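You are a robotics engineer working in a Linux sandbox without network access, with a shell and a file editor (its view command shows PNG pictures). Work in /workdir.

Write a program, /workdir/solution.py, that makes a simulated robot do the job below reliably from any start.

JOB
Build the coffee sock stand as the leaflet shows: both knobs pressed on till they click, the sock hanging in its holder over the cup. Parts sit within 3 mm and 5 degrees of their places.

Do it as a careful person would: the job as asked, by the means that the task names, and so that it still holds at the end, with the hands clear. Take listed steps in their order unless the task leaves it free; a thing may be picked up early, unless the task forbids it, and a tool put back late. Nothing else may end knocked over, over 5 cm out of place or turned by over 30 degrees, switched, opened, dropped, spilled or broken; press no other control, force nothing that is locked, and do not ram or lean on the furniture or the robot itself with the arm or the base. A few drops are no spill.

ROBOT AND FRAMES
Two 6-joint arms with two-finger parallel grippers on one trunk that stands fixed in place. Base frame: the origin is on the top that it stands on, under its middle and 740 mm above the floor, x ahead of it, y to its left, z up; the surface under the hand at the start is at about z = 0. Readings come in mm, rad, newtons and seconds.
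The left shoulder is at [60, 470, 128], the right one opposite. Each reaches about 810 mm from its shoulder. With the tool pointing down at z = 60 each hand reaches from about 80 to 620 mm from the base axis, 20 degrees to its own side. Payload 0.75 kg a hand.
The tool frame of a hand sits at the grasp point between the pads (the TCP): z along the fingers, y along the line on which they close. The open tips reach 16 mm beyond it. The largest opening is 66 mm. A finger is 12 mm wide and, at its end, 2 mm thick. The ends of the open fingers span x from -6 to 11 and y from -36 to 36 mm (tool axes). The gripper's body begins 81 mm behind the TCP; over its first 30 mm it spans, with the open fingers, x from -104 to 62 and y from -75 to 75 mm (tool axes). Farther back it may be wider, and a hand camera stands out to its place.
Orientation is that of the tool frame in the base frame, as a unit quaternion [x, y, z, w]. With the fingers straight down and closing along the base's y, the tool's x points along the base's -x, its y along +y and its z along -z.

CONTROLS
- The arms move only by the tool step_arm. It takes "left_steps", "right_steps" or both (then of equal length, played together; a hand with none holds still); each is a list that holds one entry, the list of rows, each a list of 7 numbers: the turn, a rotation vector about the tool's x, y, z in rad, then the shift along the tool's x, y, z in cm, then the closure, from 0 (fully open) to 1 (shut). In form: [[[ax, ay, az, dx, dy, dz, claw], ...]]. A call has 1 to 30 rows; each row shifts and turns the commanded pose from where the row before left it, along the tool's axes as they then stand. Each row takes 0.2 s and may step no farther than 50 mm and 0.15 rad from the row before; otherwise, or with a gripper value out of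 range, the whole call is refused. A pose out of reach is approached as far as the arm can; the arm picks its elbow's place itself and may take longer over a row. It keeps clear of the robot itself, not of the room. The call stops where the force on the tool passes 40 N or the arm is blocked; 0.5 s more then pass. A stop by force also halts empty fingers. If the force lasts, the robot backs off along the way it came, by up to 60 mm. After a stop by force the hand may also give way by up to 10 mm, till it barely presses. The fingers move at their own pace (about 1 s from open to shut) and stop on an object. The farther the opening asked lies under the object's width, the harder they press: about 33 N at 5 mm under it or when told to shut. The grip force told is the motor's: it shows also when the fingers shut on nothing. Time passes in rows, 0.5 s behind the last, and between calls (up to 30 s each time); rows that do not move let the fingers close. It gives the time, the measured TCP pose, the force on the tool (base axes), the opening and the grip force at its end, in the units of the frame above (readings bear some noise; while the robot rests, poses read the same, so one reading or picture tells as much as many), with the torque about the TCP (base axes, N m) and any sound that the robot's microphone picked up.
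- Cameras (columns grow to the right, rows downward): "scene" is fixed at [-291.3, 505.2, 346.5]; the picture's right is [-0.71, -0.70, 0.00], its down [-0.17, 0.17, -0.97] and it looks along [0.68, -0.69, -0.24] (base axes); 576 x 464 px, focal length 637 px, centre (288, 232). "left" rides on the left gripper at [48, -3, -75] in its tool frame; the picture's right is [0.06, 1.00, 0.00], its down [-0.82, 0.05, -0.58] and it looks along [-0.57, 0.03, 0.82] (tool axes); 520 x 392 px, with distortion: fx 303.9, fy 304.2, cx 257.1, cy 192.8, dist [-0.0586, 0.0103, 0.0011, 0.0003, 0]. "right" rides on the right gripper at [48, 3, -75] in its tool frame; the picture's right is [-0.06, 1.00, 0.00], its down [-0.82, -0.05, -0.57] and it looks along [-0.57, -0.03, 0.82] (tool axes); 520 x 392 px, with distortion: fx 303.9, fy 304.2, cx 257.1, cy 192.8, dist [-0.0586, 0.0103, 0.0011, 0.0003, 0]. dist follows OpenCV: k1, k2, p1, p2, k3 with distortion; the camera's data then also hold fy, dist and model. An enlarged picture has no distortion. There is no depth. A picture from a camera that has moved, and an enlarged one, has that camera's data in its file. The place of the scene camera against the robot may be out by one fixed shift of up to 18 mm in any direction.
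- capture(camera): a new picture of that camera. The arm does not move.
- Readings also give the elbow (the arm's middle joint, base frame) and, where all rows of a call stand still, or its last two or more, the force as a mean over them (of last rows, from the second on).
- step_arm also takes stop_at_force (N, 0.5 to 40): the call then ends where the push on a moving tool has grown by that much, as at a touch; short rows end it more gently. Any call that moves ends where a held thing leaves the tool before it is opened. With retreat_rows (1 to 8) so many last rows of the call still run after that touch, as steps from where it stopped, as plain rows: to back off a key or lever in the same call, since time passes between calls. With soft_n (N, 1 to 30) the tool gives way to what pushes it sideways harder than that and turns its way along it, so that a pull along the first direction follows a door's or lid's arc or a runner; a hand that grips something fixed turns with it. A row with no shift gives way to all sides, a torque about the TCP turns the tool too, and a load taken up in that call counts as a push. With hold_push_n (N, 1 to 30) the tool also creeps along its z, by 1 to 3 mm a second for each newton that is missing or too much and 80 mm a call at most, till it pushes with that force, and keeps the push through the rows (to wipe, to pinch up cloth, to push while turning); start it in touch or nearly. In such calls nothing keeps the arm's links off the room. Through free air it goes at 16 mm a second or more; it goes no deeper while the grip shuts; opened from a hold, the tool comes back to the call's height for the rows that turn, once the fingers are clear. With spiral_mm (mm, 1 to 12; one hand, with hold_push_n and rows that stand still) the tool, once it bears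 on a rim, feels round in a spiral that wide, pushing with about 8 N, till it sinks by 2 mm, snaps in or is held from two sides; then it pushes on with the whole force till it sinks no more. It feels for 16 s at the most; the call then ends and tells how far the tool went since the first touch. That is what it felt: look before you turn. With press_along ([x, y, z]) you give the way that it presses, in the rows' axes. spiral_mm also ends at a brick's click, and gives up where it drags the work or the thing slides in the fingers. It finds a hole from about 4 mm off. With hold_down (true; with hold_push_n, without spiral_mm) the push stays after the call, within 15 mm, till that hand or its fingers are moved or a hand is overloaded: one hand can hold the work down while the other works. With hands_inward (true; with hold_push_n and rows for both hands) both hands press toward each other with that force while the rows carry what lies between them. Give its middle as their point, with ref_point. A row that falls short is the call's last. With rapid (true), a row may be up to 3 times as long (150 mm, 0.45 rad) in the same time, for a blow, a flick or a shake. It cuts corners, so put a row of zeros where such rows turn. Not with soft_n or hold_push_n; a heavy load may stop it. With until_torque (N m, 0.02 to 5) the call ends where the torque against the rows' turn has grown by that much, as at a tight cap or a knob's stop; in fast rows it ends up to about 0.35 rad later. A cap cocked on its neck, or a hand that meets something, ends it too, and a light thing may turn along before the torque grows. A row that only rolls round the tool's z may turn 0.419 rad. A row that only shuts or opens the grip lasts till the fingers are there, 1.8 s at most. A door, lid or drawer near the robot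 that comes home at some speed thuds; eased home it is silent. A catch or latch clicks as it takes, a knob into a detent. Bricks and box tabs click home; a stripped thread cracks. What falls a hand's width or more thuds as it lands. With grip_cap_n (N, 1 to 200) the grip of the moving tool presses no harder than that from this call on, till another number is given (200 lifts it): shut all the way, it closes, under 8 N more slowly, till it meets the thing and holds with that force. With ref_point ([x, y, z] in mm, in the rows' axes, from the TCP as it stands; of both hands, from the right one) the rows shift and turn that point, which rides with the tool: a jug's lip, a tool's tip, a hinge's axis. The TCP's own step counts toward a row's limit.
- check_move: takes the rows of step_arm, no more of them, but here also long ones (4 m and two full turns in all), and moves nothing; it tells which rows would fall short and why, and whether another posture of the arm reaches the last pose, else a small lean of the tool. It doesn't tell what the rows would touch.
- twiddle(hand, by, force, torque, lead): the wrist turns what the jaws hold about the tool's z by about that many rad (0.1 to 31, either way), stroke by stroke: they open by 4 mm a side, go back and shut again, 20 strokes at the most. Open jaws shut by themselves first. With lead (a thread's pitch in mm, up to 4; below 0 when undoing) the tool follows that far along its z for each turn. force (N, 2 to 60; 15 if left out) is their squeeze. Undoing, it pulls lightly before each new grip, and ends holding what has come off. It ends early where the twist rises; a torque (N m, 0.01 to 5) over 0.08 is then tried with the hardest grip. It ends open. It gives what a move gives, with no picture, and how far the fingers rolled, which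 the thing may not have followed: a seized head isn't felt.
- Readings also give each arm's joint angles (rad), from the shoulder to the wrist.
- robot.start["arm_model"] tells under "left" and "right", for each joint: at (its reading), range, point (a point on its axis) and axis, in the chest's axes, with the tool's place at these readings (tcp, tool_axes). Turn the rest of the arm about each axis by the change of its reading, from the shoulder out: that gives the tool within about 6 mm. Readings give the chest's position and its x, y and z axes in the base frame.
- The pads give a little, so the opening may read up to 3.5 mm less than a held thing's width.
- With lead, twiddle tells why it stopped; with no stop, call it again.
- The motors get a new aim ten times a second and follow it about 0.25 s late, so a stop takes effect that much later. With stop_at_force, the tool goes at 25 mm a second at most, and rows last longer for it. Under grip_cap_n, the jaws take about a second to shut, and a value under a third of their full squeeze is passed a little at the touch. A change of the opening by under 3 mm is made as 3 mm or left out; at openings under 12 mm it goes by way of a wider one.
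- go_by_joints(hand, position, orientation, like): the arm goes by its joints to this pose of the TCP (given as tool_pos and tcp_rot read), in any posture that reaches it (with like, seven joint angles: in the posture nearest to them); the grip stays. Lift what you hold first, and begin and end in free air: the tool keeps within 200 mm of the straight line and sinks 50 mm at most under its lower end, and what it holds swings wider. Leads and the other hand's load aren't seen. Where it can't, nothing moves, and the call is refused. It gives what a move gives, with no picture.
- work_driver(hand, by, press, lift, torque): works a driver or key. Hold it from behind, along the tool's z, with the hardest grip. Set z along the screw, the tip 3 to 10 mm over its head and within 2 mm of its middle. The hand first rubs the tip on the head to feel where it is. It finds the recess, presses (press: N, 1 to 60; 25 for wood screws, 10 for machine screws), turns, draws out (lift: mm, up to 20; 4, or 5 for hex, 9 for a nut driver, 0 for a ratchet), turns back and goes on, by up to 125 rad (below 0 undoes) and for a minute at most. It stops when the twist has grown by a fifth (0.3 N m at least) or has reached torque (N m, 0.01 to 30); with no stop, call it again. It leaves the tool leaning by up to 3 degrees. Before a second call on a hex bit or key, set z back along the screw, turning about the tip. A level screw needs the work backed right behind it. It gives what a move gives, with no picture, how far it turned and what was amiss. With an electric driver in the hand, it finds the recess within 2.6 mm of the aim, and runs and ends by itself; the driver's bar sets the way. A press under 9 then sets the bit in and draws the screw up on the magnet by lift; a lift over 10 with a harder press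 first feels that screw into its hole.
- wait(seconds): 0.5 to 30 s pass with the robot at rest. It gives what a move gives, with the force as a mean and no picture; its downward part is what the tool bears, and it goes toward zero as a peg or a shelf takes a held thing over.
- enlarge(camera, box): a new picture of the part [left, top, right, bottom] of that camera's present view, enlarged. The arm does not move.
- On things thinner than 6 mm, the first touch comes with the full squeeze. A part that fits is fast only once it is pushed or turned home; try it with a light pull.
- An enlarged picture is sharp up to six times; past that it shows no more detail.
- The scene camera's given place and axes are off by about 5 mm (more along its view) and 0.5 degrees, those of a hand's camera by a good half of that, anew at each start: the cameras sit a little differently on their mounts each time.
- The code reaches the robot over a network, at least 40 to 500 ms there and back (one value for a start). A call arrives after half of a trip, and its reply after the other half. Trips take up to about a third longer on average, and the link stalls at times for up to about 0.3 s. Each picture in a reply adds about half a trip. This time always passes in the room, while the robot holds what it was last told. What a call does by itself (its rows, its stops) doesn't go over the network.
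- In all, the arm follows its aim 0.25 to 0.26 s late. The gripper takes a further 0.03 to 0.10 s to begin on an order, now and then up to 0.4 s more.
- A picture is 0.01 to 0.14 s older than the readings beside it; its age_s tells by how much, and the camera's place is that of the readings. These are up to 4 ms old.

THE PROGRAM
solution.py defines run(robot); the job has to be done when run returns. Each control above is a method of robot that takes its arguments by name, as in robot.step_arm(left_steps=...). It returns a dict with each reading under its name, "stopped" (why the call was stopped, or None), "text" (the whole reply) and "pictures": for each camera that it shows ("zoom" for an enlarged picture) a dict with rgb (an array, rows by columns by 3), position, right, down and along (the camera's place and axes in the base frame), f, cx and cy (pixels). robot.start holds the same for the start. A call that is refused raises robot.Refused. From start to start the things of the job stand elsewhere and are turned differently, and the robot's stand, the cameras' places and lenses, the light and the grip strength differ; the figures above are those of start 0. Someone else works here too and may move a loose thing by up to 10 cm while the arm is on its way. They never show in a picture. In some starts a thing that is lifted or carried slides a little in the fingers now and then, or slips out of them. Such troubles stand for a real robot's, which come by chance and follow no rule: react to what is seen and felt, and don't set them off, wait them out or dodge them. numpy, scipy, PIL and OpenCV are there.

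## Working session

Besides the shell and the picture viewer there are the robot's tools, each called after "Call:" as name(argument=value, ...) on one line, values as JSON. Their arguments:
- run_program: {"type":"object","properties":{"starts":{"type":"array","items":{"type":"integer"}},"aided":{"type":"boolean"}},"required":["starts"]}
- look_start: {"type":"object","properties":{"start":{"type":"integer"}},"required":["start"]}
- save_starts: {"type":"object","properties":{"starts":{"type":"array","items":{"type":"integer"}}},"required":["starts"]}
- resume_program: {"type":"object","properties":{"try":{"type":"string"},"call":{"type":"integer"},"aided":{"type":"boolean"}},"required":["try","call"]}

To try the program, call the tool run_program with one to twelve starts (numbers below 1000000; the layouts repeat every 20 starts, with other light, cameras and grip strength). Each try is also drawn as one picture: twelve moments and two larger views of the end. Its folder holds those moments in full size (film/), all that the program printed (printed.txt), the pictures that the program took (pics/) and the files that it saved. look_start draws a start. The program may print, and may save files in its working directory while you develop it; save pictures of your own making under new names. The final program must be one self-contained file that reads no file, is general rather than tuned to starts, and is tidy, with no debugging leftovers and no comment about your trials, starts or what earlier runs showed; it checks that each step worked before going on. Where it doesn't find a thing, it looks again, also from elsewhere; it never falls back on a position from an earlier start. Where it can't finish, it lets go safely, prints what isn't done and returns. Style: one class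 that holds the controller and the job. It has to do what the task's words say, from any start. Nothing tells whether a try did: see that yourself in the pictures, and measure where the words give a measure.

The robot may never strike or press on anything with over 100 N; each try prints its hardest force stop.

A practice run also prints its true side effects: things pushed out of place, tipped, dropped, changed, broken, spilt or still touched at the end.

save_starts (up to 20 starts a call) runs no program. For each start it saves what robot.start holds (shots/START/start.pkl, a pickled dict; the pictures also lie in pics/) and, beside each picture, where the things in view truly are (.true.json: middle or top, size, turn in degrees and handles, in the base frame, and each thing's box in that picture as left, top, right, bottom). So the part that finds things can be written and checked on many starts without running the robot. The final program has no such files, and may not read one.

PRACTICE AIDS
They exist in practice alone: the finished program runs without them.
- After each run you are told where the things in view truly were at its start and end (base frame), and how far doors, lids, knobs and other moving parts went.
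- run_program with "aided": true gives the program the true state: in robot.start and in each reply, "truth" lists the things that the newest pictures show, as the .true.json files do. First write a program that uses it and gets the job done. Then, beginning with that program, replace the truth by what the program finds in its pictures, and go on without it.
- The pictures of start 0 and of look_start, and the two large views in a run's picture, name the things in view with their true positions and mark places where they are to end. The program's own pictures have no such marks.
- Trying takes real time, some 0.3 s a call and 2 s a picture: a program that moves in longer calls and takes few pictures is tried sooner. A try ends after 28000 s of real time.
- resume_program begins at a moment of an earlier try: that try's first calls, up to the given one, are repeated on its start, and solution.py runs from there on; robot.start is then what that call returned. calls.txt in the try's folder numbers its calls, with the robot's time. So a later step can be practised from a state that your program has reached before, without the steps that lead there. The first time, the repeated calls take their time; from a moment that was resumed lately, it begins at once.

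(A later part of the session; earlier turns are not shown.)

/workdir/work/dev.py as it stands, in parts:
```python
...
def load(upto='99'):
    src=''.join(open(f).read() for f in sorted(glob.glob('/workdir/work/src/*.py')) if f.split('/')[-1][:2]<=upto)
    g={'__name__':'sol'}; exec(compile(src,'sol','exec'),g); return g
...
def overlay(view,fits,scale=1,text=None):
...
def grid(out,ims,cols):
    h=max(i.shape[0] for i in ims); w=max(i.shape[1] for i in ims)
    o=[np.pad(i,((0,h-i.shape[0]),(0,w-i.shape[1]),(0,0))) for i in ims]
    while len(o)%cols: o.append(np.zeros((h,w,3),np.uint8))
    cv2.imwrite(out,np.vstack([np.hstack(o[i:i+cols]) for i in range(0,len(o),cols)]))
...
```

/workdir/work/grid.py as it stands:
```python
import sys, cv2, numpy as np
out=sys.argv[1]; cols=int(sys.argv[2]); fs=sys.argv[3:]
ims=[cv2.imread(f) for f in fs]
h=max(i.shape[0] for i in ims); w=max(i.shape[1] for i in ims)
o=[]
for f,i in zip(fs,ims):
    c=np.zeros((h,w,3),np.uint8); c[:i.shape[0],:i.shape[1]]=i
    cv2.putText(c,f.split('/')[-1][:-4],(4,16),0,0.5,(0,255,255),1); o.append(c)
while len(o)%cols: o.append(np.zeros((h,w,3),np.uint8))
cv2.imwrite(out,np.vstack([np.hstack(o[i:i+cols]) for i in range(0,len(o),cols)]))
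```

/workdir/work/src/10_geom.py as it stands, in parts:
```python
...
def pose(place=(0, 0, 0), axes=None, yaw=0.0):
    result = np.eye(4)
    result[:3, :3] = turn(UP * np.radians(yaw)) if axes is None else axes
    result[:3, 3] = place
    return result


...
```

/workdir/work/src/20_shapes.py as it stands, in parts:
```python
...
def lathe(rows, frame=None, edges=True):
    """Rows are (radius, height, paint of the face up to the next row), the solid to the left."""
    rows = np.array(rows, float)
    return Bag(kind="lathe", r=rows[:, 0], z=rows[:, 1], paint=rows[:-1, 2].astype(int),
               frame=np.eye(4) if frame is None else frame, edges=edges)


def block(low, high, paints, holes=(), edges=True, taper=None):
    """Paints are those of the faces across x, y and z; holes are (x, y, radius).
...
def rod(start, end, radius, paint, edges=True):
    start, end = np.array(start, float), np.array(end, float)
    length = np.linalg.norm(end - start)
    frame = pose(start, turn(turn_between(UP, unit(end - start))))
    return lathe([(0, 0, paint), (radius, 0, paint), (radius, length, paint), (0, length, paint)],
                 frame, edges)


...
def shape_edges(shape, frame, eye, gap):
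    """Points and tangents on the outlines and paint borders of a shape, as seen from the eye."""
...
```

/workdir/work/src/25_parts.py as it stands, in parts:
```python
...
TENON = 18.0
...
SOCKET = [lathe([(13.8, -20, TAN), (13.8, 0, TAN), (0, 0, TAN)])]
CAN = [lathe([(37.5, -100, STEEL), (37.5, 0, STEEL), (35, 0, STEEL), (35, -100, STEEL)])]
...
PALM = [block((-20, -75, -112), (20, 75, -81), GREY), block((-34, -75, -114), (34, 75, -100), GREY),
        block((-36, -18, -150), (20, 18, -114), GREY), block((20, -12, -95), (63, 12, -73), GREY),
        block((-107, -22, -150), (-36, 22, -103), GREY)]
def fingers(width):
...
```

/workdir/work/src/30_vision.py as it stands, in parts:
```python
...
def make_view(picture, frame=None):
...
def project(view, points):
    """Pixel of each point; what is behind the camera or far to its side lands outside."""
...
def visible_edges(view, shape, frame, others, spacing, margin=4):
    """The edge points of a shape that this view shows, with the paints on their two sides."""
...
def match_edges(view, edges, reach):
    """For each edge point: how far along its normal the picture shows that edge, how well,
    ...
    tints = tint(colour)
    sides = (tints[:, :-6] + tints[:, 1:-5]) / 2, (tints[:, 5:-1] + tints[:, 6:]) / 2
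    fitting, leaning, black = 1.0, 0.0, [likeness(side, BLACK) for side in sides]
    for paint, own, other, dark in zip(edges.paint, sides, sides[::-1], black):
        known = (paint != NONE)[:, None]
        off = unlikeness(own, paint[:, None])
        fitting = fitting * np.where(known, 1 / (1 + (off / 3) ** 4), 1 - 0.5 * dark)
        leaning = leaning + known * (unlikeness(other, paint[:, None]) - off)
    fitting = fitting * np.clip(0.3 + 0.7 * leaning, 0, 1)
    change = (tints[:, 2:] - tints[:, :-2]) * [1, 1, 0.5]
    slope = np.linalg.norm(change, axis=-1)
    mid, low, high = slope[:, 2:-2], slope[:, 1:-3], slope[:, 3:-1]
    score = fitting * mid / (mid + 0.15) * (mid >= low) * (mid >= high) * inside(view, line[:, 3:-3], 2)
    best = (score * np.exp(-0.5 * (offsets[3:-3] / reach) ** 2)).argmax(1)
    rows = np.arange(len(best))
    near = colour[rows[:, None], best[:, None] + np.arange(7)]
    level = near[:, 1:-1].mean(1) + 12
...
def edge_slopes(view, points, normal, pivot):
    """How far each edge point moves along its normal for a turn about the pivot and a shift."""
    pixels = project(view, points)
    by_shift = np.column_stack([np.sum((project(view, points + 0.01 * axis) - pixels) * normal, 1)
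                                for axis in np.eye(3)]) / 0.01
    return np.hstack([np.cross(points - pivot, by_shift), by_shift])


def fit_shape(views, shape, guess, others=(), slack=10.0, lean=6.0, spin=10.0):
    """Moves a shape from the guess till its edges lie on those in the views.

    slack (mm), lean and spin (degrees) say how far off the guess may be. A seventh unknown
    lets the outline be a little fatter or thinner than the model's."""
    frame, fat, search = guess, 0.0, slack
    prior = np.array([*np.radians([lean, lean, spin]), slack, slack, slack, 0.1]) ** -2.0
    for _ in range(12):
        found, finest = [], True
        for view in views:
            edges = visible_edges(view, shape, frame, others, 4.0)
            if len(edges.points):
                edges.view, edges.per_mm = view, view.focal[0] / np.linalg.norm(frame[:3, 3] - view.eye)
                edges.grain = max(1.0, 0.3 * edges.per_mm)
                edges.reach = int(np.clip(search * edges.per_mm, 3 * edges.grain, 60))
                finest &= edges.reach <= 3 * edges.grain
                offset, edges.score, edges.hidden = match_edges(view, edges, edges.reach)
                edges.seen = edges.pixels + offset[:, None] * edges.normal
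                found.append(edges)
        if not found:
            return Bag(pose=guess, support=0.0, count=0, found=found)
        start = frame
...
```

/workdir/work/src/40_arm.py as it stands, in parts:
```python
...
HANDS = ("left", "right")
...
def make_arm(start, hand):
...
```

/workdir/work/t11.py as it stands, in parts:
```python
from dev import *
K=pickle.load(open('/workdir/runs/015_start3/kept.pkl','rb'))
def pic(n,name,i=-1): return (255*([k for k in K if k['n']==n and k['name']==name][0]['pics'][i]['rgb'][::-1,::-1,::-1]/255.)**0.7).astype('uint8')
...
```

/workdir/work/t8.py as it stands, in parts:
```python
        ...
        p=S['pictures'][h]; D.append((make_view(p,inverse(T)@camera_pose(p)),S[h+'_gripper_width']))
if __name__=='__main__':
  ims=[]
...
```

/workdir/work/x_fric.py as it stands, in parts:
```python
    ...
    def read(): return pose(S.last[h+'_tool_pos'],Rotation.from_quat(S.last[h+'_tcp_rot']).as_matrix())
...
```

View /workdir/work/g.png

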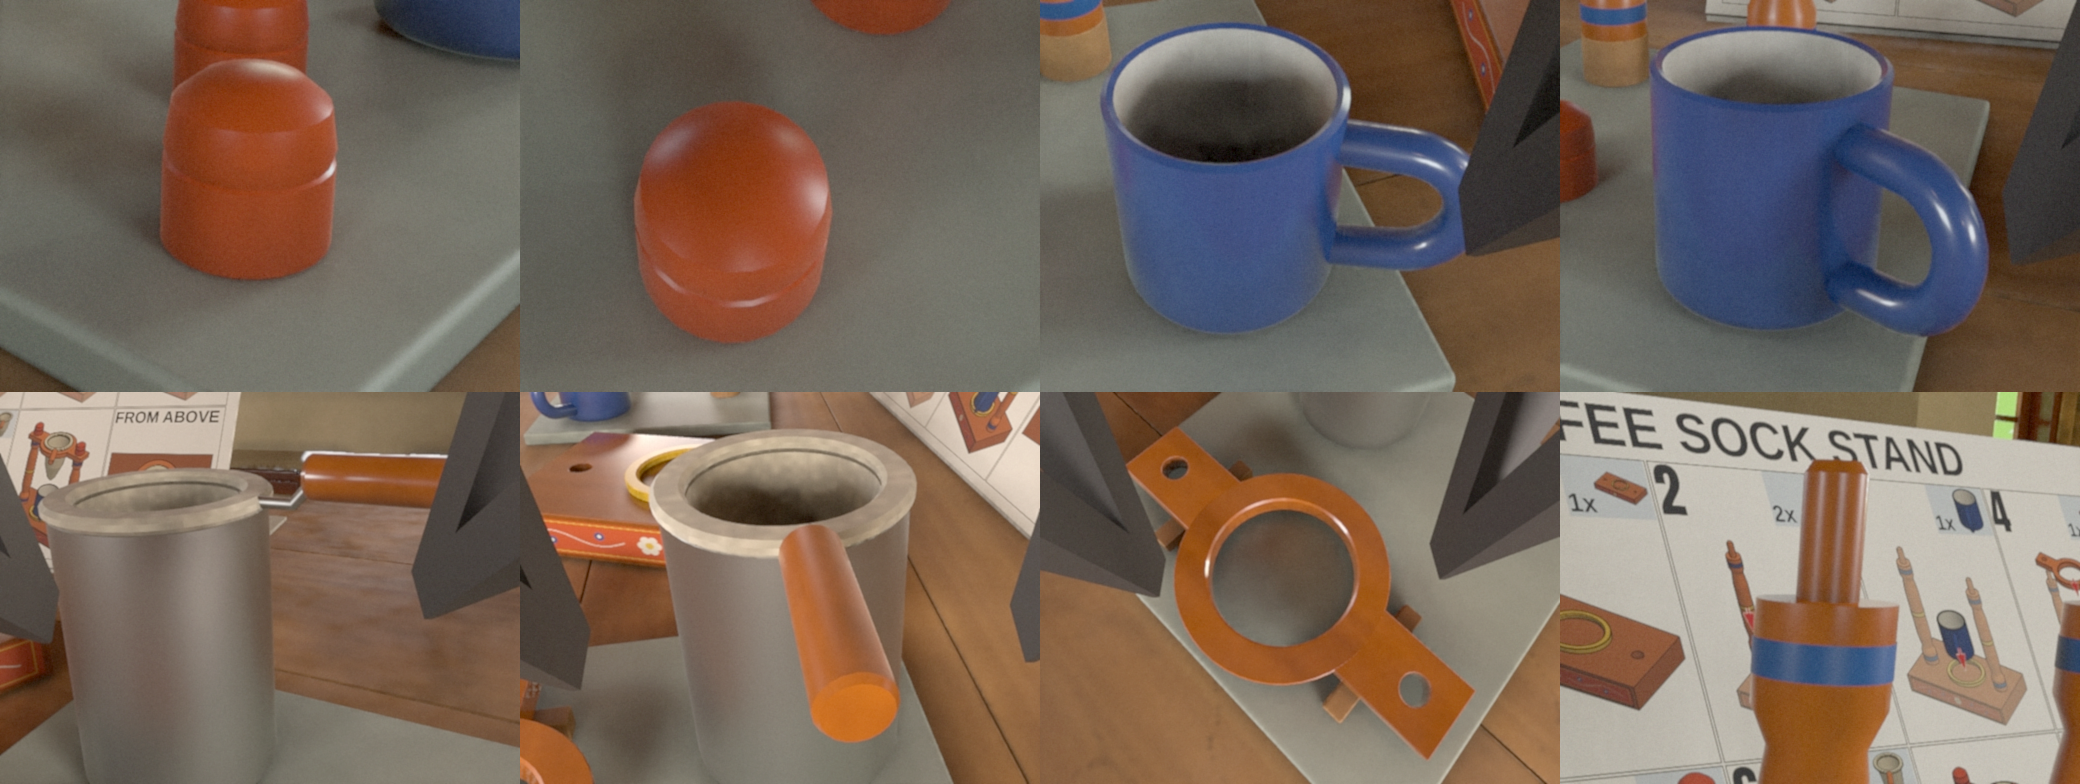

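```bash
cd /workdir/work; cat > shapes_par.py <<'EOF'
from dev import *
def make_post(a=6.6, b=13.6, c=83.8, d=90.9, e=161.3, f=168.4, rc=13.0, rb=12.55, rn=9.8, rp=5.95, rt=6.95, n0=18.6, n1=28., n2=51., dr=0.4, cp=2.0, hp=3.0, m0=18.6, m1=28., m2=51.,ct=2.0):
    return [lathe([(0, -TENON, ORANGE), (rt - 1.5, -TENON, ORANGE), (rt, -TENON + ct, ORANGE), (rt, 0, ORANGE)]),
            lathe([(0, 0, ORANGE),
        (rc, 0, ORANGE), (rc, a - .01, BLUE), (rc + dr, a, BLUE), (rc + dr, b, BLUE), (rc, b + .01, ORANGE), (rc, n0, ORANGE), (rn, n1, ORANGE),
        (rb, n2, ORANGE), (rb, c - .01, YELLOW), (rb + dr, c, YELLOW), (rb + dr, d, YELLOW), (rb, d + .01, ORANGE), (rb, 175 - m2, ORANGE), (rn, 175 - m1, ORANGE),
        (rc, 175 - m0, ORANGE), (rc, e - .01, BLUE), (rc + dr, e, BLUE), (rc + dr, f, BLUE), (rc, f + .01, ORANGE), (rc, 175, ORANGE), (0, 175, ORANGE)]),
            lathe([(rp, 175, ORANGE), (rp, 200-hp, ORANGE), (rp - cp, 200, ORANGE), (0, 200, ORANGE)])]
def make_base(ro=38.1, ri=30.5, ch=1.2, h=36.0, rh=7.4, span=75.0, top=30., co=0.7, L=99.8, W=59.9):
    return [block((-L, -W, 0), (L, W, top), (BROWN, SIDE, BROWN), [(-span, 0, rh), (span, 0, rh)]),
            lathe([(ro, top, YELLOW), (ro, h - co, YELLOW), (ro - co, h, YELLOW), (ri + ch, h, YELLOW), (ri, h - ch, YELLOW), (ri, top, YELLOW)]),
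            *(lathe([(rh, top, DARK), (rh, 10, DARK), (0, 10, DARK)], pose((x, 0, 0))) for x in (-span, span))]
def make_holder(ro=48.0, ri=34.0, w=16.0, rh=6.9, span=75.0, L=93.8, ch=1.5, co=0.5, t=12.):
    return [lathe([(ri, 0, ORANGE), (ro, 0, ORANGE), (ro, t-co, ORANGE), (ro-co, t, ORANGE), (ri+ch, t, ORANGE), (ri, t-ch, ORANGE), (ri, 0, ORANGE)]),
            block((44, -w, 0), (L, w, t), ORANGE, [(span, 0, rh)]),
            block((-L, -w, 0), (-44, w, t), ORANGE, [(-span, 0, rh)]),
            *(lathe([(rh, t, ORANGE), (rh, 0, ORANGE)], pose((x, 0, 0))) for x in (-span, span))]
def make_knob(r=13.0, r1=12.6, r2=11.8, z2=22.5, r3=7.0, z3=26.0, z1=14., z4=27.3):
    return [lathe([(0, 0, RED), (r, 0, RED), (r, z1, RED), (r1, z1 + 1, RED), (r2, z2, RED), (r3, z3, RED), (0, z4, RED)])]
def make_cup(r=29.0, ri=26.1, rb=26.8, zb=3.0, zi=57.4, ct=0.7, xc=43., zc=33., rho=15., rr=4.5):
    a=np.radians(np.linspace(90,-90,7)); p=[(28,0,zc+rho),*[(xc+rho*np.cos(t),0,zc+rho*np.sin(t)) for t in a],(28,0,zc-rho)]
    return [lathe([(0, 0, ENAMEL), (rb, 0, ENAMEL), (r, zb, ENAMEL), (r, 58 - ct, ENAMEL), (r - ct, 58, ENAMEL), (ri + .5, 58, ENAMEL), (ri, zi, LINING),
                   (ri, 3, LINING), (0, 3, LINING)])]+[rod(a, b, rr, ENAMEL) for a, b in zip(p, p[1:])]
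def make_sock(ro=38.0, ri=28.0, zt=5.3, c=1.6, r0=29.5, z1=-45., r1=25.8, z2=-80., r2=13.6, r3=5., h0=54.3, h1=102., hz=12.3, hr=5.5, hs=6.5, hy=12.3, zb=0., ci=1.6):
    fr=rod((h0,0,hz),(h1,0,hy),1,ORANGE).frame; n=np.hypot(h1-h0,hy-hz)
    return [lathe([(0, -97, CLOTH), (r3, -97, CLOTH), (r2, z2, CLOTH), (r1, z1, CLOTH), (r0, 0, LINING), (ri, 0, LINING), (r1 - 2, z1, LINING), (0, -90, LINING)]),
            lathe([(ri, zb, CLOTH), (ro - c, zb, CLOTH), (ro, zb+c, CLOTH), (ro, zt - c, CLOTH), (ro - c, zt, CLOTH),
                   (ri + ci, zt, CLOTH), (ri, zt - ci, LINING), (ri, zb, LINING)]),
            lathe([(0,0,ORANGE),(hr-1,0,ORANGE),(hr,1,ORANGE),(hs,n-1,ORANGE),(hs-1,n,ORANGE),(0,n,ORANGE)],fr)]
EOF
cat > calib.py <<'EOF'
from shapes_par import *
import inspect
from scipy.spatial import cKDTree
def calib(maker,data,free,iters=5,fixed={},prior=1.0):
    par={k:v.default for k,v in inspect.signature(maker).parameters.items()}; par.update(fixed)
    poses=[d[1] for d in data]
    for it in range(iters):
        H=np.eye(len(free))/prior**2; g=np.zeros(len(free)); sup=[];res=[]; fats=[]; fits=[]
        for i,(vs,_,others) in enumerate(data):
            sh=maker(**par); oth=[(o[0],poses[i]@o[1]) if len(o)==3 else o for o in others]
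            oth=[(o[0],poses[i]) if o[1] is None else o for o in others]
            f=fit_shape(vs,sh,poses[i],oth,slack=3,lean=2,spin=2); poses[i]=f.pose; sup.append(f.support); fits.append((vs,f))
            if f.support<0.3: continue
            fats.append(f.fat); JJ=[];KK=[];ww=[];oo=[]
            for v in vs:
                e=visible_edges(v,sh,f.pose,oth,3.0); pm=v.focal[0]/np.linalg.norm(f.pose[:3,3]-v.eye)
                if len(e.points)<5: continue
                off,sc,hid=match_edges(v,e,int(max(4,pm*(2.0 if it<2 else 1.0)))); gr=max(1,0.2*pm)
                w=sc/(1+(off/gr/(3 if it<2 else 1.5))**2)**2/gr**2; res.append(np.median(np.abs(off[sc>.15]))/pm)
                J=edge_slopes(v,e.points,e.normal,f.pose[:3,3]); K=[]
                gap=max(3.0/pm,1.0)
                P0,_=shape_edges(maker(**par),f.pose,v.eye,gap); dd,i0=cKDTree(P0).query(e.points)
                for k in free:
                    p2=dict(par); p2[k]+=0.004
                    P,Tn=shape_edges(maker(**p2),f.pose,v.eye,gap); d2,idx=cKDTree(P).query(e.points)
                    x=np.sum((project(v,P[idx])-e.pixels)*e.normal,1)/0.004
                    x[(d2>0.05)|(dd>1e-6)]=0
                    K.append(x)
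                JJ.append(J);KK.append(np.array(K).T);ww.append(w);oo.append(off)
            J,K,w,off=np.vstack(JJ),np.vstack(KK),np.concatenate(ww),np.concatenate(oo)
            A=J.T@(J*w[:,None])+np.diag([100,100,100,.01,.01,.01]); B=J.T@(K*w[:,None])
            H+=K.T@(K*w[:,None])-B.T@np.linalg.solve(A,B); g+=K.T@(w*off)-B.T@np.linalg.solve(A,J.T@(w*off))
        dx=np.linalg.solve(H,g); sd=np.sqrt(np.diag(np.linalg.inv(H)))
        for k,x in zip(free,dx): par[k]+=float(x)
        if it in(0,iters-1): print('n %d sup %.3f res %.3f fat %.2f'%(len(data),np.mean(sup),np.mean(res),np.mean(fats)),' '.join('%s=%.2f'%(k,par[k]) for k in free) if it else '')
    print('   sd',{k:round(x,2) for k,x in zip(free,sd.tolist()) if x>0.15})
    return par,fits
def data(name,runs,extra=[]):
    out=[]
    for r in runs:
        for k in pickle.load(open(f'/workdir/runs/{r}/kept.pkl','rb')):
            if k['name']==name and k['support']>0.25:
                oth=[(PALM+fingers(k['width'][a]),k['tool'][a]) for a in HANDS]
                if name=='post' and r.startswith('013'):
                    if k['n'] not in (73,80,132,136,146,69,128): continue
                    out.append(([make_view(p,k['cam']) for p in k['pics']],k['fit'] if k['ok'] else k['before'],oth)); continue
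                if name=='base' and r.startswith('013') and k['n']>55: continue
                out.append(([make_view(p,k['cam']) for p in k['pics']],k['fit'] if k['ok'] else k['before'],oth+[(x,None) for x in extra]))
    return out
if __name__=='__main__':
    R=['015_start3','013_start8']; ims=[]
    for name,mk,free,ex in [('post',make_post,'a b c d e f rb rn rp rt n0 n1 n2 m0 m1 m2 dr cp hp ct',[SOCKET]),('base',make_base,'ro ri ch h rh span co top W',[]),('holder',make_holder,'ri w rh span L ch t',[]),
       ('knob',make_knob,'r1 r2 z2 r3 z3 z4',[]),('cup',make_cup,'ri rb zb ct xc zc rho rr',[]),('sock',make_sock,'ri zt c h0 h1 hz hr hs hy ci',[CAN])]:
        if len(sys.argv)>1 and name not in sys.argv: continue
        print(name); par,fits=calib(mk,data(name,R,ex),free.split())
        ims+=[overlay(vs[-1],[f],text='%.2f'%f.support) for vs,f in [fits[i] for i in np.linspace(0,len(fits)-1,8).astype(int)[[1,3,5,6]]]]
    grid('g.png',ims,4)
EOF
time python calib.py
```

```text
post
n 30 sup 0.712 res 0.272 fat 0.05 
n 30 sup 0.731 res 0.214 fat 0.04 a=7.08 b=14.20 c=84.52 d=91.77 e=161.38 f=168.41 rb=12.49 rn=9.73 rp=5.68 rt=6.85 n0=19.08 n1=27.88 n2=50.38 m0=19.04 m1=27.48 m2=51.96 dr=0.15 cp=1.84 hp=2.81 ct=1.77
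   sd {'n0': 0.2, 'n1': 0.21, 'n2': 0.29, 'm2': 0.43, 'ct': 0.16}
base
n 28 sup 0.702 res 0.322 fat -0.08 
n 28 sup 0.757 res 0.268 fat -0.01 ro=38.27 ri=30.57 ch=0.28 h=34.16 rh=7.01 span=75.22 co=0.10 top=28.46 W=59.50
   sd {'ch': 0.17, 'h': 0.16, 'co': 0.16}
holder
n 9 sup 0.533 res 0.189 fat -0.02 
n 9 sup 0.625 res 0.116 fat 0.01 ri=33.76 w=16.32 rh=6.72 span=73.90 L=92.19 ch=0.29 t=11.23
   sd {}
knob
n 10 sup 0.639 res 0.121 fat 0.01 
n 10 sup 0.674 res 0.058 fat -0.00 r1=12.99 r2=12.01 z2=22.21 r3=8.13 z3=25.57 z4=27.30
   sd {'r3': 0.36, 'z3': 0.27, 'z4': 1.0}
cup
n 9 sup 0.509 res 0.110 fat 0.03 
n 9 sup 0.544 res 0.082 fat 0.00 ri=25.99 rb=26.06 zb=2.92 ct=0.86 xc=42.66 zc=32.22 rho=15.26 rr=4.72
   sd {}
sock
n 11 sup 0.536 res 0.190 fat 0.05 
n 11 sup 0.660 res 0.108 fat 0.00 ri=27.56 zt=5.52 c=1.52 h0=54.30 h1=100.57 hz=12.21 hr=5.90 hs=5.69 hy=13.48 ci=3.27
   sd {'hz': 0.15, 'hy': 0.22}
real	0m35.998s
user	0m35.846s
sys	0m0.288s
```

View /workdir/work/g.png

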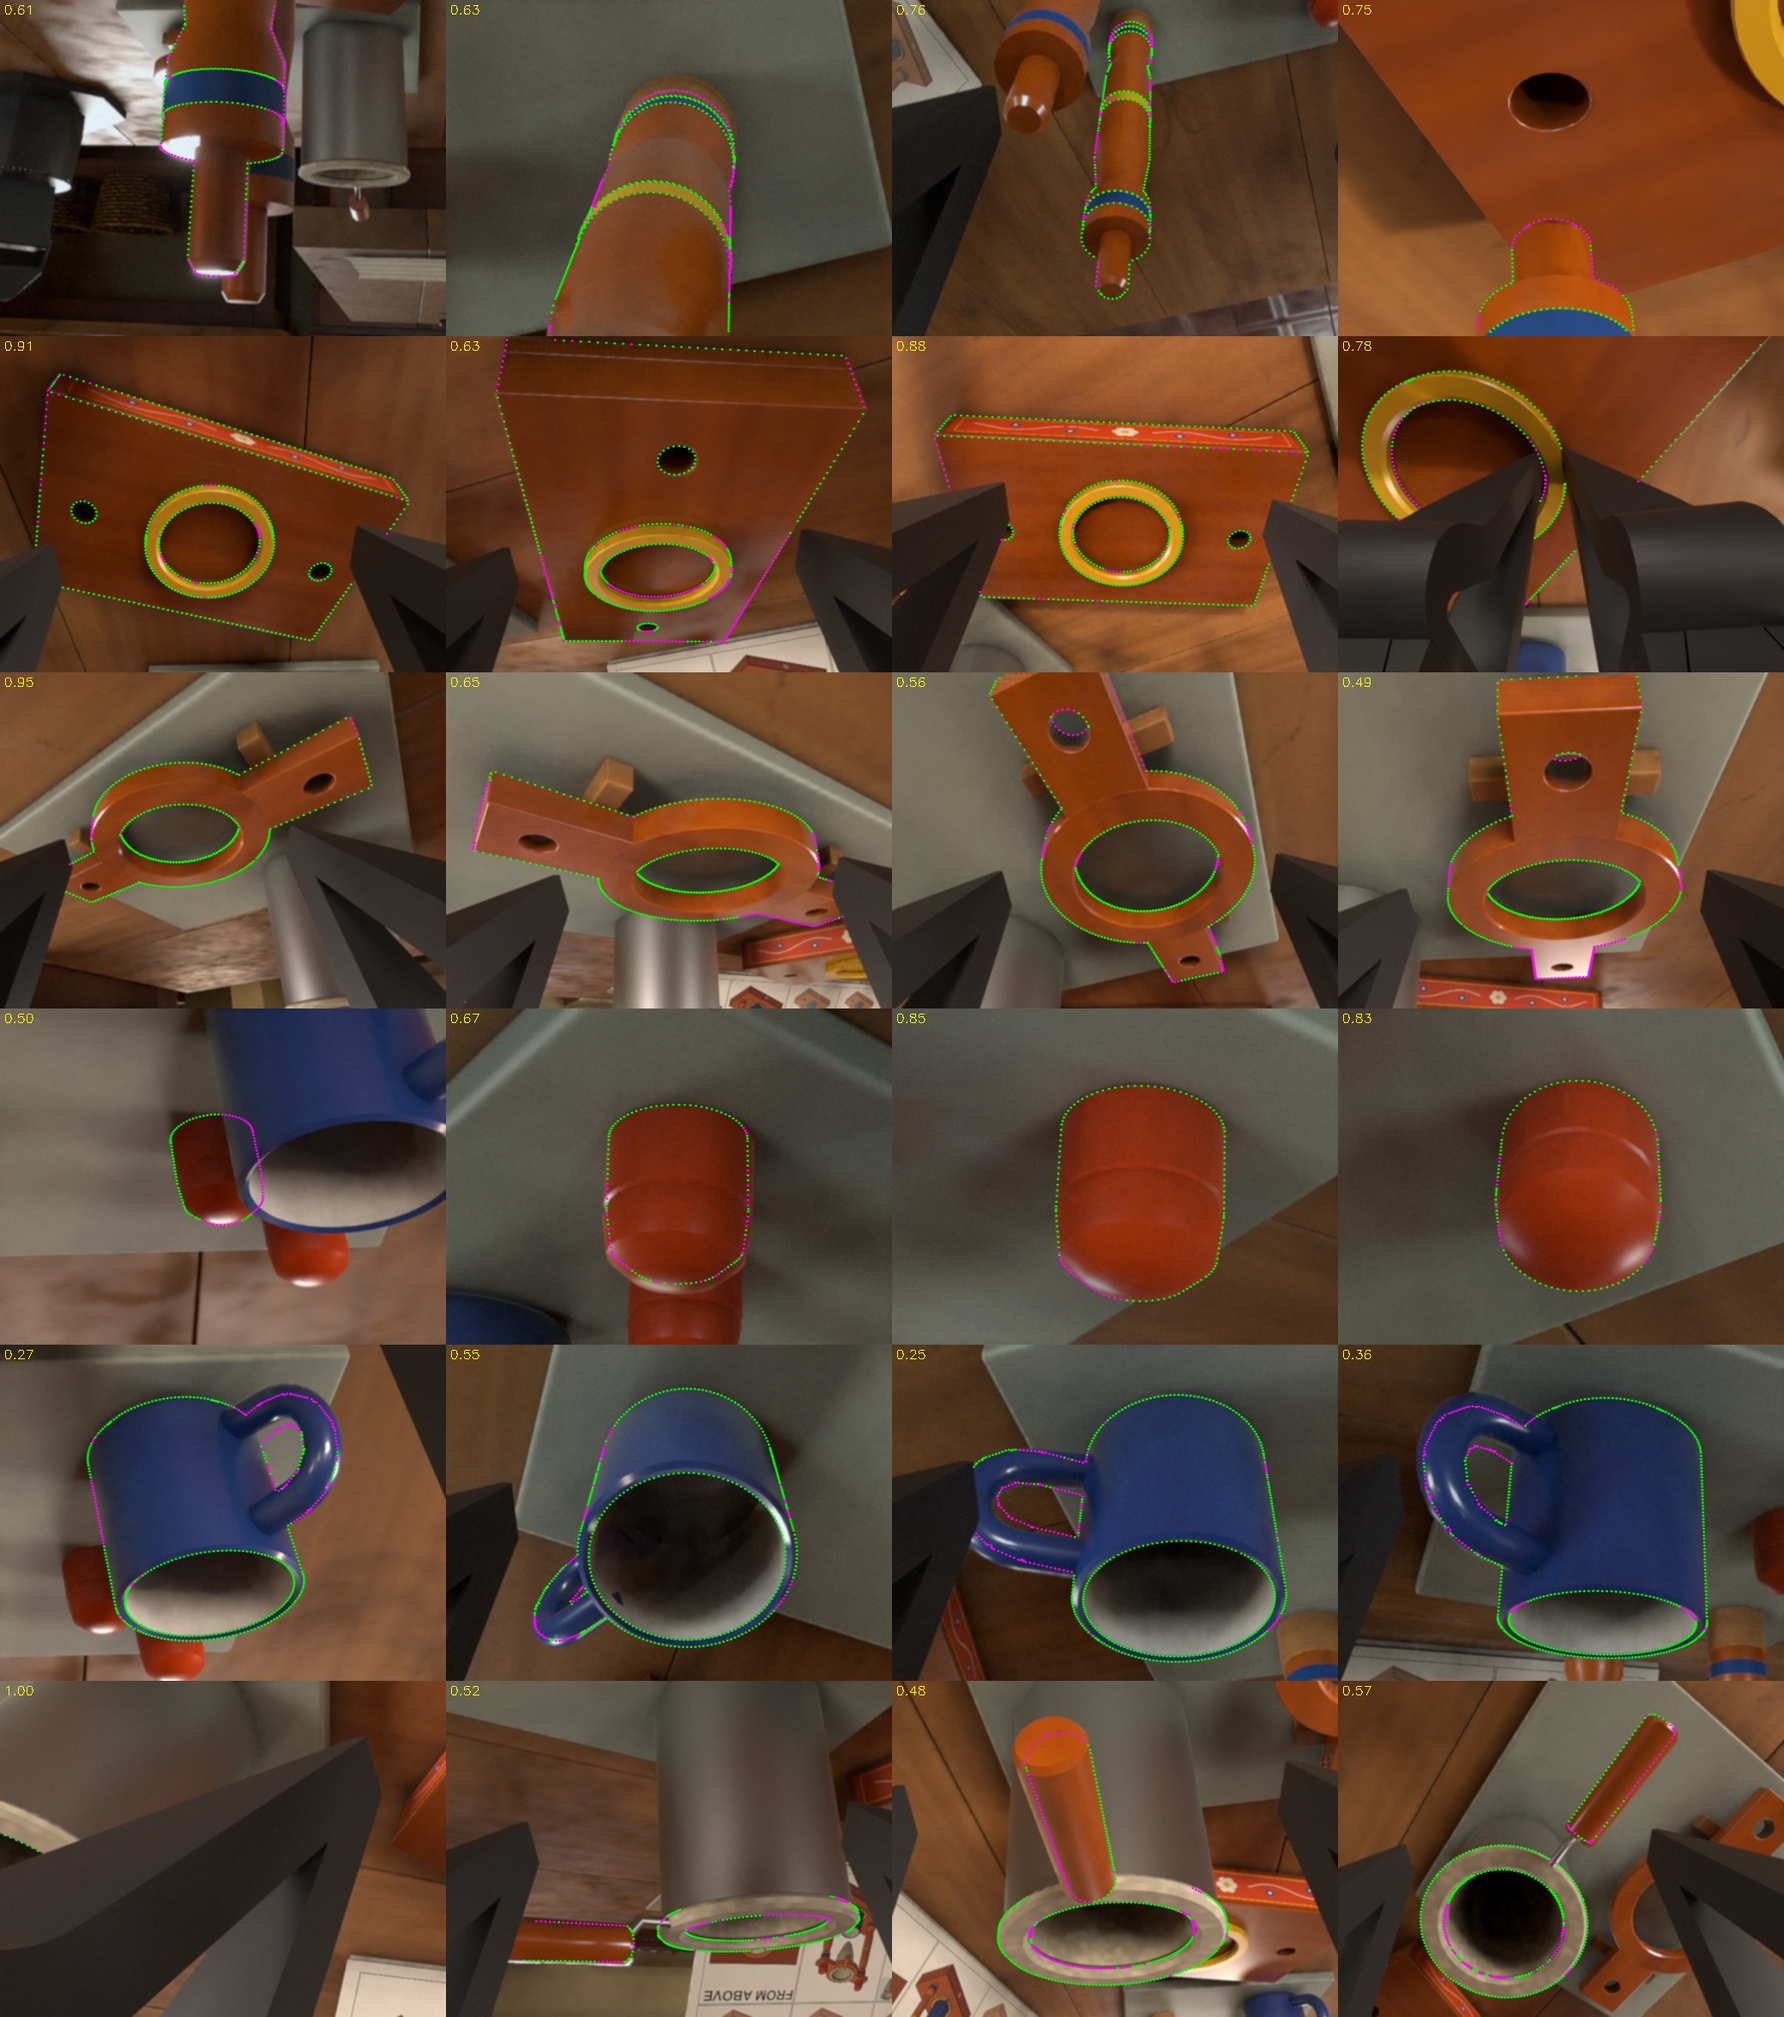

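```bash
cd /workdir/work; python - <<'EOF'
s=open('src/30_vision.py').read()
s=s.replace("slack, slack, slack, 0.1]) ** -2.0","slack, slack, slack, 0.2]) ** -2.0").replace("max(1.0, 0.3 * edges.per_mm)","max(1.0, 0.45 * edges.per_mm)")
s=s.replace("fitting = fitting * np.clip(0.3 + 0.7 * leaning, 0, 1)","fitting = 0.1 + 0.9 * fitting * np.clip(0.3 + 0.7 * leaning, 0, 1)")
s=s.replace("> 0.12)\n    shown","> 0.15)\n    shown")
open('src/30_vision.py','w').write(s)
s=open('shapes_par.py').read()
s=s.replace("lathe([(rh, t, ORANGE), (rh, 0, ORANGE)], pose","lathe([(rh, t, NONE), (rh, 0, NONE)], pose")
s=s.replace("L=99.8, W=59.9):\n    return [block((-L, -W, 0)","L=99.6, W=59.6, zb=0.):\n    return [block((-L, -W, zb)")
open('shapes_par.py','w').write(s)
s=open('calib.py').read()
s=s.replace("def data(name","""def mv(p,cam,at):
    pm=p['f']/np.linalg.norm(at[:3,3]-cam[:3,3]); k=min(1,3.5/pm)
    if k<1:
        p=dict(p); h,w=p['rgb'].shape[:2]; W,Hh=round(w*k),round(h*k); p['rgb']=cv2.resize(p['rgb'],(W,Hh),interpolation=cv2.INTER_AREA)
        p['fy']=p['f']*Hh/h; p['f']=p['f']*W/w; p['cx']*=W/w; p['cy']*=Hh/h
    return make_view(p,cam)
def data(name""").replace("make_view(p,k['cam'])","mv(p,k['cam'],k['before'])")
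s=s.replace("'ro ri ch h rh span co top W'","'ro ri h rh L W zb'").replace("'ri w rh span L ch t'","'ro ri w rh L t'").replace("pm*(2.0 if it<2 else 1.0)","pm*(2.5 if it<2 else 1.3)")
s=s.replace("overlay(vs[-1],[f],text=","cv2.resize(overlay(vs[-1],[f],scale=520/vs[-1].size[0],text=").replace("%f.support) for","%f.support),(520,392)) for").replace("[[1,3,5,6]]]]","[[3,5,6]]]]").replace("grid('g.png',ims,4)","grid('g.png',ims[3:],4)")
open('calib.py','w').write(s)
EOF
time python calib.py
```

```text
post
n 30 sup 0.759 res 0.278 fat 0.07 
n 30 sup 0.768 res 0.220 fat 0.05 a=7.12 b=14.22 c=84.55 d=91.80 e=161.41 f=168.43 rb=12.49 rn=9.69 rp=5.68 rt=6.83 n0=19.77 n1=27.65 n2=50.39 m0=19.03 m1=27.50 m2=51.67 dr=0.15 cp=1.79 hp=2.98 ct=1.68
   sd {'n0': 0.2, 'n1': 0.24, 'n2': 0.31, 'm2': 0.43, 'ct': 0.19}
base
n 28 sup 0.738 res 0.315 fat -0.19 
n 28 sup 0.761 res 0.274 fat -0.02 ro=38.16 ri=30.37 h=36.18 rh=6.99 L=99.48 W=59.29 zb=1.51
   sd {}
holder
n 9 sup 0.540 res 0.207 fat -0.01 
n 9 sup 0.593 res 0.149 fat -0.02 ro=48.65 ri=34.09 w=16.42 rh=6.97 L=93.46 t=11.52
   sd {}
knob
n 10 sup 0.725 res 0.140 fat 0.08 
n 10 sup 0.743 res 0.049 fat -0.01 r1=13.00 r2=12.04 z2=22.13 r3=8.19 z3=25.48 z4=27.30
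   sd {'r3': 0.37, 'z3': 0.29, 'z4': 1.0}
cup
n 9 sup 0.568 res 0.124 fat 0.02 
n 9 sup 0.570 res 0.093 fat -0.00 ri=26.00 rb=25.95 zb=3.00 ct=0.85 xc=42.72 zc=32.64 rho=14.91 rr=4.74
   sd {}
sock
n 11 sup 0.578 res 0.279 fat 0.15 
n 11 sup 0.674 res 0.161 fat 0.02 ri=27.60 zt=5.90 c=1.61 h0=52.89 h1=100.82 hz=12.01 hr=6.01 hs=6.93 hy=10.74 ci=3.37
   sd {'hy': 0.19}
real	0m37.542s
user	0m36.749s
sys	0m0.349s
```

```bash
cd /workdir/work; python -c "
import cv2; im=cv2.imread('g.png'); cv2.imwrite('g2.png',im[784:])"
```

```text
(no output)
```

View /workdir/work/g2.png

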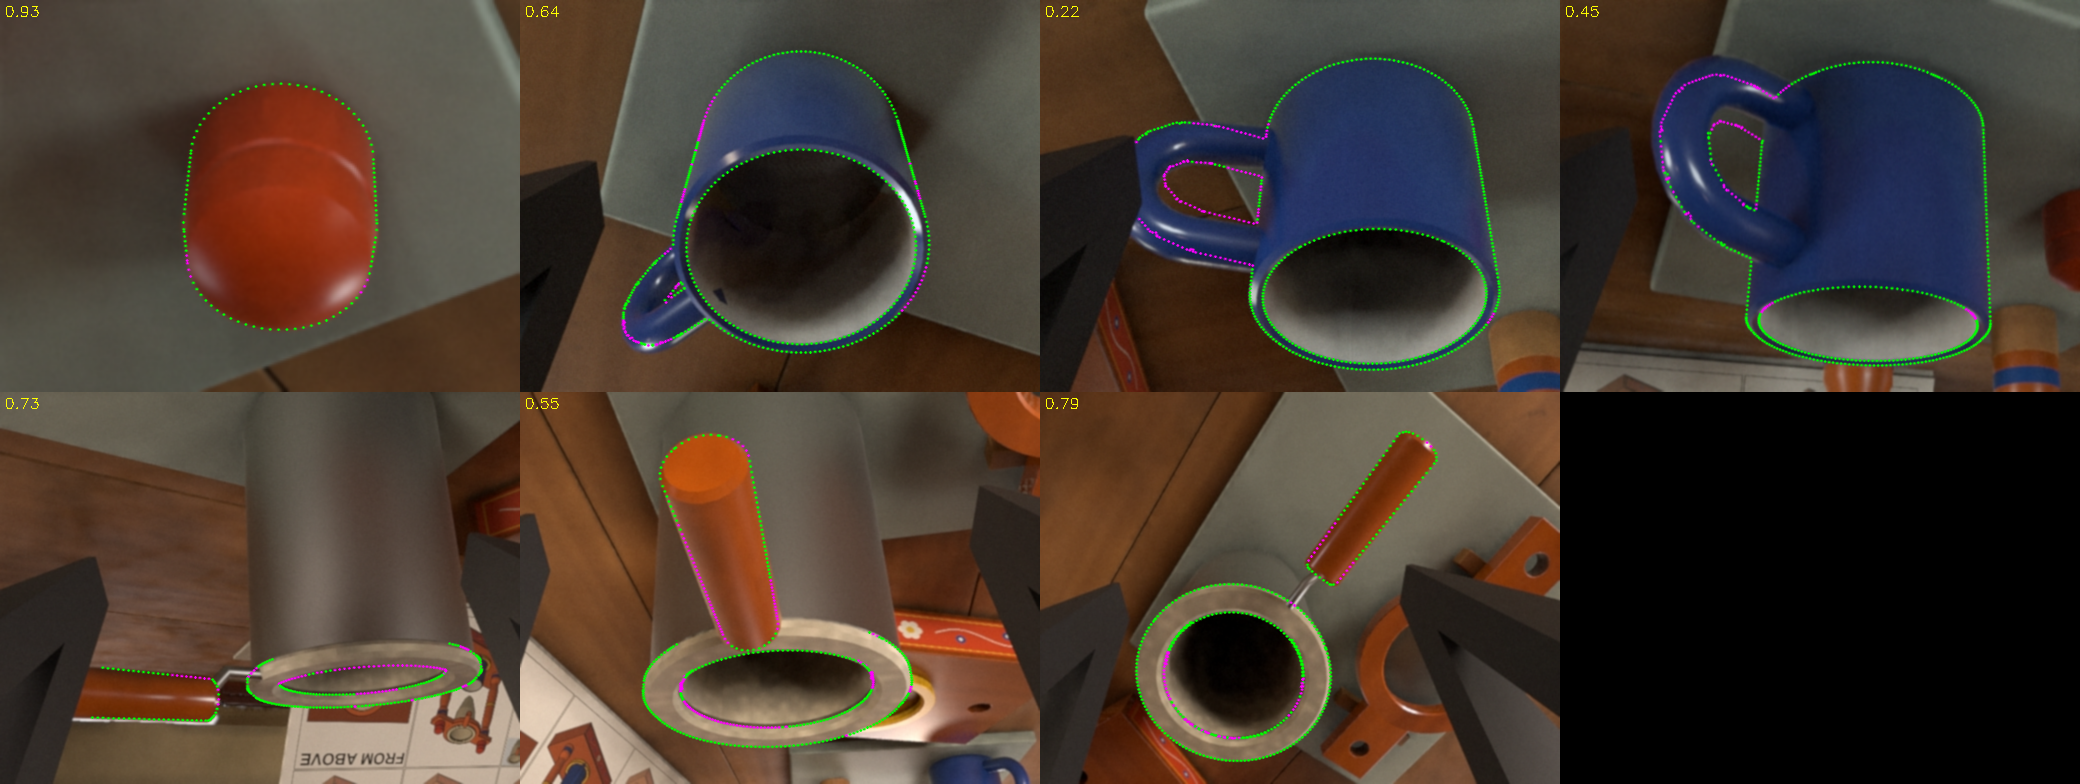

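```bash
cd /workdir/work; python - <<'EOF'
s=open('shapes_par.py').read()
s=s.replace("rb=26.8, zb=3.0, zi=57.4, ct=0.7, xc=43., zc=33., rho=15., rr=4.5):","rb=26., zb=3.0, zi=57.4, ct=0.85, zc=32.5, b0=18.5, b1=17.5, b2=13.5, b3=7., x3=56.5, x4=58.3, rr=4.8):")
s=s.replace("a=np.radians(np.linspace(90,-90,7)); p=[(28,0,zc+rho),*[(xc+rho*np.cos(t),0,zc+rho*np.sin(t)) for t in a],(28,0,zc-rho)]","h=[(28,b0),(41,b1),(51,b2),(x3,b3)]; p=[*[(x,0,zc+b) for x,b in h],(x4,0,zc),*[(x,0,zc-b) for x,b in h[::-1]]]")
s=s.replace("hz=12.3, hr=5.5, hs=6.5, hy=12.3, zb=0., ci=1.6):","hz=12., hr=5.3, hs=6.8, zb=0., ci=2.5):\n    hy=hz")
open('shapes_par.py','w').write(s)
s=open('calib.py').read()
s=s.replace("'ri rb zb ct xc zc rho rr'","'zc b0 b1 b2 b3 x3 x4 rr'").replace("hz hr hs hy ci","hz hr hs ci").replace("ims[3:],4","ims,3")
open('calib.py','w').write(s)
EOF
python calib.py cup sock
```

```text
cup
n 9 sup 0.619 res 0.137 fat 0.05 
n 9 sup 0.753 res 0.112 fat 0.05 zc=30.64 b0=19.29 b1=17.50 b2=14.63 b3=7.60 x3=57.56 x4=59.02 rr=5.08
   sd {'b0': 0.19}
sock
n 11 sup 0.572 res 0.340 fat 0.24 
n 11 sup 0.704 res 0.180 fat -0.01 ri=27.60 zt=6.01 c=1.69 h0=52.98 h1=100.93 hz=11.27 hr=6.24 hs=6.87 ci=3.42
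   sd {'hz': 0.15}
```

```bash
cd /workdir; cat > solution.py <<'EOF'
import numpy as np, cv2
def run(robot):
    b=[t for t in robot.start['truth'] if 'leaflet' in t['name']][0]
    p=robot.start['pictures']['scene']; y=np.radians(b['yaw']); u=np.array([np.cos(y),np.sin(y),0])
    q=np.array(b['centre'])+u*110+[0,0,-60]-p['position']; z=q@p['along']; c=np.array([q@p['right'],q@p['down']])/z*p['f']+[p['cx'],p['cy']]
    r=robot.enlarge(camera='scene',box=[float(v) for v in (max(0,c[0]-65),max(0,c[1]-52),min(576,c[0]+65),c[1]+52)])
    cv2.imwrite('leaf.png',r['pictures']['zoom']['rgb'][:,:,::-1])
EOF
cd work; python - <<'EOF'
from dev import *
a=make_arm(pickle.load(open('/workdir/shots/0/start.pkl','rb')),'left'); print(a.upper,a.fore,a.hand,a.low,a.high)
import collections
c=collections.defaultdict(list)
for f in glob.glob('/workdir/shots/*/pics/*.true.json'):
    for t in json.load(open(f))['things']: c[t['name']].append((f.split('/')[3],t.get('centre')))
print({k:(len(v),v[0]) for k,v in c.items() if len(v)<25})
EOF
```

```text
305.9139453187481 299.9810379059756 199.72288301635746 [-2.95 -3.09  0.2  -2.95  0.3  -2.96] [ 2.95 -0.25  2.81  2.95  2.1   2.95]
{'brown mailer right outer wall': (6, ('11', [300.0, -234.0, -106.0])), 'brown mailer': (9, ('6', [300.0, -50.0, -106.0])), 'board': (3, ('6', [300.0, 420.0, -103.0]))}
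```

Call:
run_program(starts=[1,5,12,17], aided=true)

```text
start 1: the program ran to its end; ended at 0 s after 1 calls; force stops 0; side effects: none; picture: runs/016_start1/film.png
truly, at the start (base frame, mm): sock stand base middle [222.0, -8.0, 18.0], turned -174.0 degrees; turned post middle [298.0, 239.0, 121.0], turned -90.0 degrees; turned post middle [298.0, 164.0, 121.0], turned -90.0 degrees; sock holder middle [199.0, -292.0, 26.0], turned -79.0 degrees; coffee sock middle [310.0, -260.0, 71.0], turned -79.0 degrees; little enamel cup middle [193.0, 141.0, 39.0], turned -90.0 degrees; post knob middle [173.0, 249.0, 24.0], turned -90.0 degrees; post knob middle [231.0, 249.0, 24.0], turned -90.0 degrees; post board middle [238.0, 184.0, 15.0], turned -90.0 degrees; sock stand leaflet middle [518.0, 76.0, 133.0], turned -95.0 degrees; sock board middle [253.0, -282.0, 55.0], turned -79.0 degrees
truly, at the end (base frame, mm): sock stand base middle [222.0, -8.0, 18.0], turned -174.0 degrees; turned post middle [298.0, 239.0, 121.0], turned -90.0 degrees; turned post middle [298.0, 164.0, 121.0], turned -90.0 degrees; sock holder middle [199.0, -292.0, 26.0], turned -79.0 degrees; coffee sock middle [310.0, -260.0, 71.0], turned -79.0 degrees; little enamel cup middle [193.0, 141.0, 39.0], turned -90.0 degrees; post knob middle [173.0, 249.0, 24.0], turned -90.0 degrees; post knob middle [231.0, 249.0, 24.0], turned -90.0 degrees; post board middle [238.0, 184.0, 15.0], turned -90.0 degrees; sock stand leaflet middle [518.0, 76.0, 133.0], turned -95.0 degrees; sock board middle [253.0, -282.0, 55.0], turned -79.0 degrees

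start 5: the program ran to its end; ended at 0 s after 1 calls; force stops 0; side effects: none; picture: runs/016_start5/film.png
truly, at the start (base frame, mm): sock stand base middle [339.0, -23.0, 18.0], turned -171.0 degrees; turned post middle [400.0, 245.0, 121.0], turned -90.0 degrees; turned post middle [400.0, 170.0, 121.0], turned -90.0 degrees; sock holder middle [297.0, -302.0, 26.0], turned -89.0 degrees; coffee sock middle [412.0, -289.0, 71.0], turned -89.0 degrees; little enamel cup middle [295.0, 146.0, 39.0], turned -90.0 degrees; post knob middle [275.0, 255.0, 24.0], turned -90.0 degrees; post knob middle [328.0, 241.0, 24.0], turned 39.0 degrees; sock board middle [352.0, -301.0, 55.0], turned -89.0 degrees; post board middle [340.0, 190.0, 15.0], turned -90.0 degrees; sock stand leaflet middle [636.0, -96.0, 133.0], turned -95.0 degrees
truly, at the end (base frame, mm): sock stand base middle [339.0, -23.0, 18.0], turned -171.0 degrees; turned post middle [400.0, 245.0, 121.0], turned -90.0 degrees; turned post middle [400.0, 170.0, 121.0], turned -90.0 degrees; sock holder middle [297.0, -302.0, 26.0], turned -89.0 degrees; coffee sock middle [412.0, -289.0, 71.0], turned -89.0 degrees; little enamel cup middle [295.0, 146.0, 39.0], turned -90.0 degrees; post knob middle [275.0, 255.0, 24.0], turned -90.0 degrees; post knob middle [328.0, 241.0, 24.0], turned 39.0 degrees; sock board middle [352.0, -301.0, 55.0], turned -89.0 degrees; post board middle [340.0, 190.0, 15.0], turned -90.0 degrees; sock stand leaflet middle [636.0, -96.0, 133.0], turned -95.0 degrees

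start 12: the program ran to its end; ended at 0 s after 1 calls; force stops 0; side effects: none; picture: runs/016_start12/film.png
truly, at the start (base frame, mm): sock stand base middle [310.0, -87.0, 18.0], turned -180.0 degrees; turned post middle [400.0, 245.0, 121.0], turned -90.0 degrees; turned post middle [400.0, 170.0, 121.0], turned -90.0 degrees; sock holder middle [314.0, -322.0, 26.0], turned -77.0 degrees; coffee sock middle [423.0, -285.0, 71.0], turned -77.0 degrees; little enamel cup middle [295.0, 146.0, 39.0], turned -90.0 degrees; post knob middle [284.0, 231.0, 24.0], turned 83.0 degrees; post knob middle [373.0, 121.0, 24.0], turned -58.0 degrees; post board middle [340.0, 190.0, 15.0], turned -90.0 degrees; sock board middle [367.0, -310.0, 55.0], turned -77.0 degrees; sock stand leaflet middle [647.0, -89.0, 133.0], turned -96.0 degrees
truly, at the end (base frame, mm): sock stand base middle [310.0, -87.0, 18.0], turned -180.0 degrees; turned post middle [400.0, 245.0, 121.0], turned -90.0 degrees; turned post middle [400.0, 170.0, 121.0], turned -90.0 degrees; sock holder middle [314.0, -322.0, 26.0], turned -77.0 degrees; coffee sock middle [423.0, -285.0, 71.0], turned -77.0 degrees; little enamel cup middle [295.0, 146.0, 39.0], turned -90.0 degrees; post knob middle [284.0, 231.0, 24.0], turned 83.0 degrees; post knob middle [373.0, 121.0, 24.0], turned -58.0 degrees; post board middle [340.0, 190.0, 15.0], turned -90.0 degrees; sock board middle [367.0, -310.0, 55.0], turned -77.0 degrees; sock stand leaflet middle [647.0, -89.0, 133.0], turned -96.0 degrees

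start 17: the program ran to its end; ended at 0 s after 1 calls; force stops 0; side effects: none; picture: runs/016_start17/film.png
truly, at the start (base frame, mm): sock stand base middle [355.0, -28.0, 18.0], turned -167.0 degrees; turned post middle [408.0, 230.0, 121.0], turned -98.0 degrees; turned post middle [398.0, 156.0, 121.0], turned -98.0 degrees; sock holder middle [286.0, -290.0, 26.0], turned -95.0 degrees; coffee sock middle [402.0, -289.0, 71.0], turned -95.0 degrees; little enamel cup middle [300.0, 143.0, 39.0], turned 76.0 degrees; post knob middle [286.0, 257.0, 24.0], turned -98.0 degrees; post knob middle [343.0, 249.0, 24.0], turned -98.0 degrees; post board middle [342.0, 184.0, 15.0], turned -98.0 degrees; sock board middle [341.0, -295.0, 55.0], turned -95.0 degrees; sock stand leaflet middle [674.0, -76.0, 133.0], turned -99.0 degrees
truly, at the end (base frame, mm): sock stand base middle [355.0, -28.0, 18.0], turned -167.0 degrees; turned post middle [408.0, 230.0, 121.0], turned -98.0 degrees; turned post middle [398.0, 156.0, 121.0], turned -98.0 degrees; sock holder middle [286.0, -290.0, 26.0], turned -95.0 degrees; coffee sock middle [402.0, -289.0, 71.0], turned -95.0 degrees; little enamel cup middle [300.0, 143.0, 39.0], turned 76.0 degrees; post knob middle [286.0, 257.0, 24.0], turned -98.0 degrees; post knob middle [343.0, 249.0, 24.0], turned -98.0 degrees; post board middle [342.0, 184.0, 15.0], turned -98.0 degrees; sock board middle [341.0, -295.0, 55.0], turned -95.0 degrees; sock stand leaflet middle [674.0, -76.0, 133.0], turned -99.0 degrees
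```

```bash
cd /workdir; python work/grid.py work/g.png 4 runs/016_*/leaf.png
```

```text
(no output)
```

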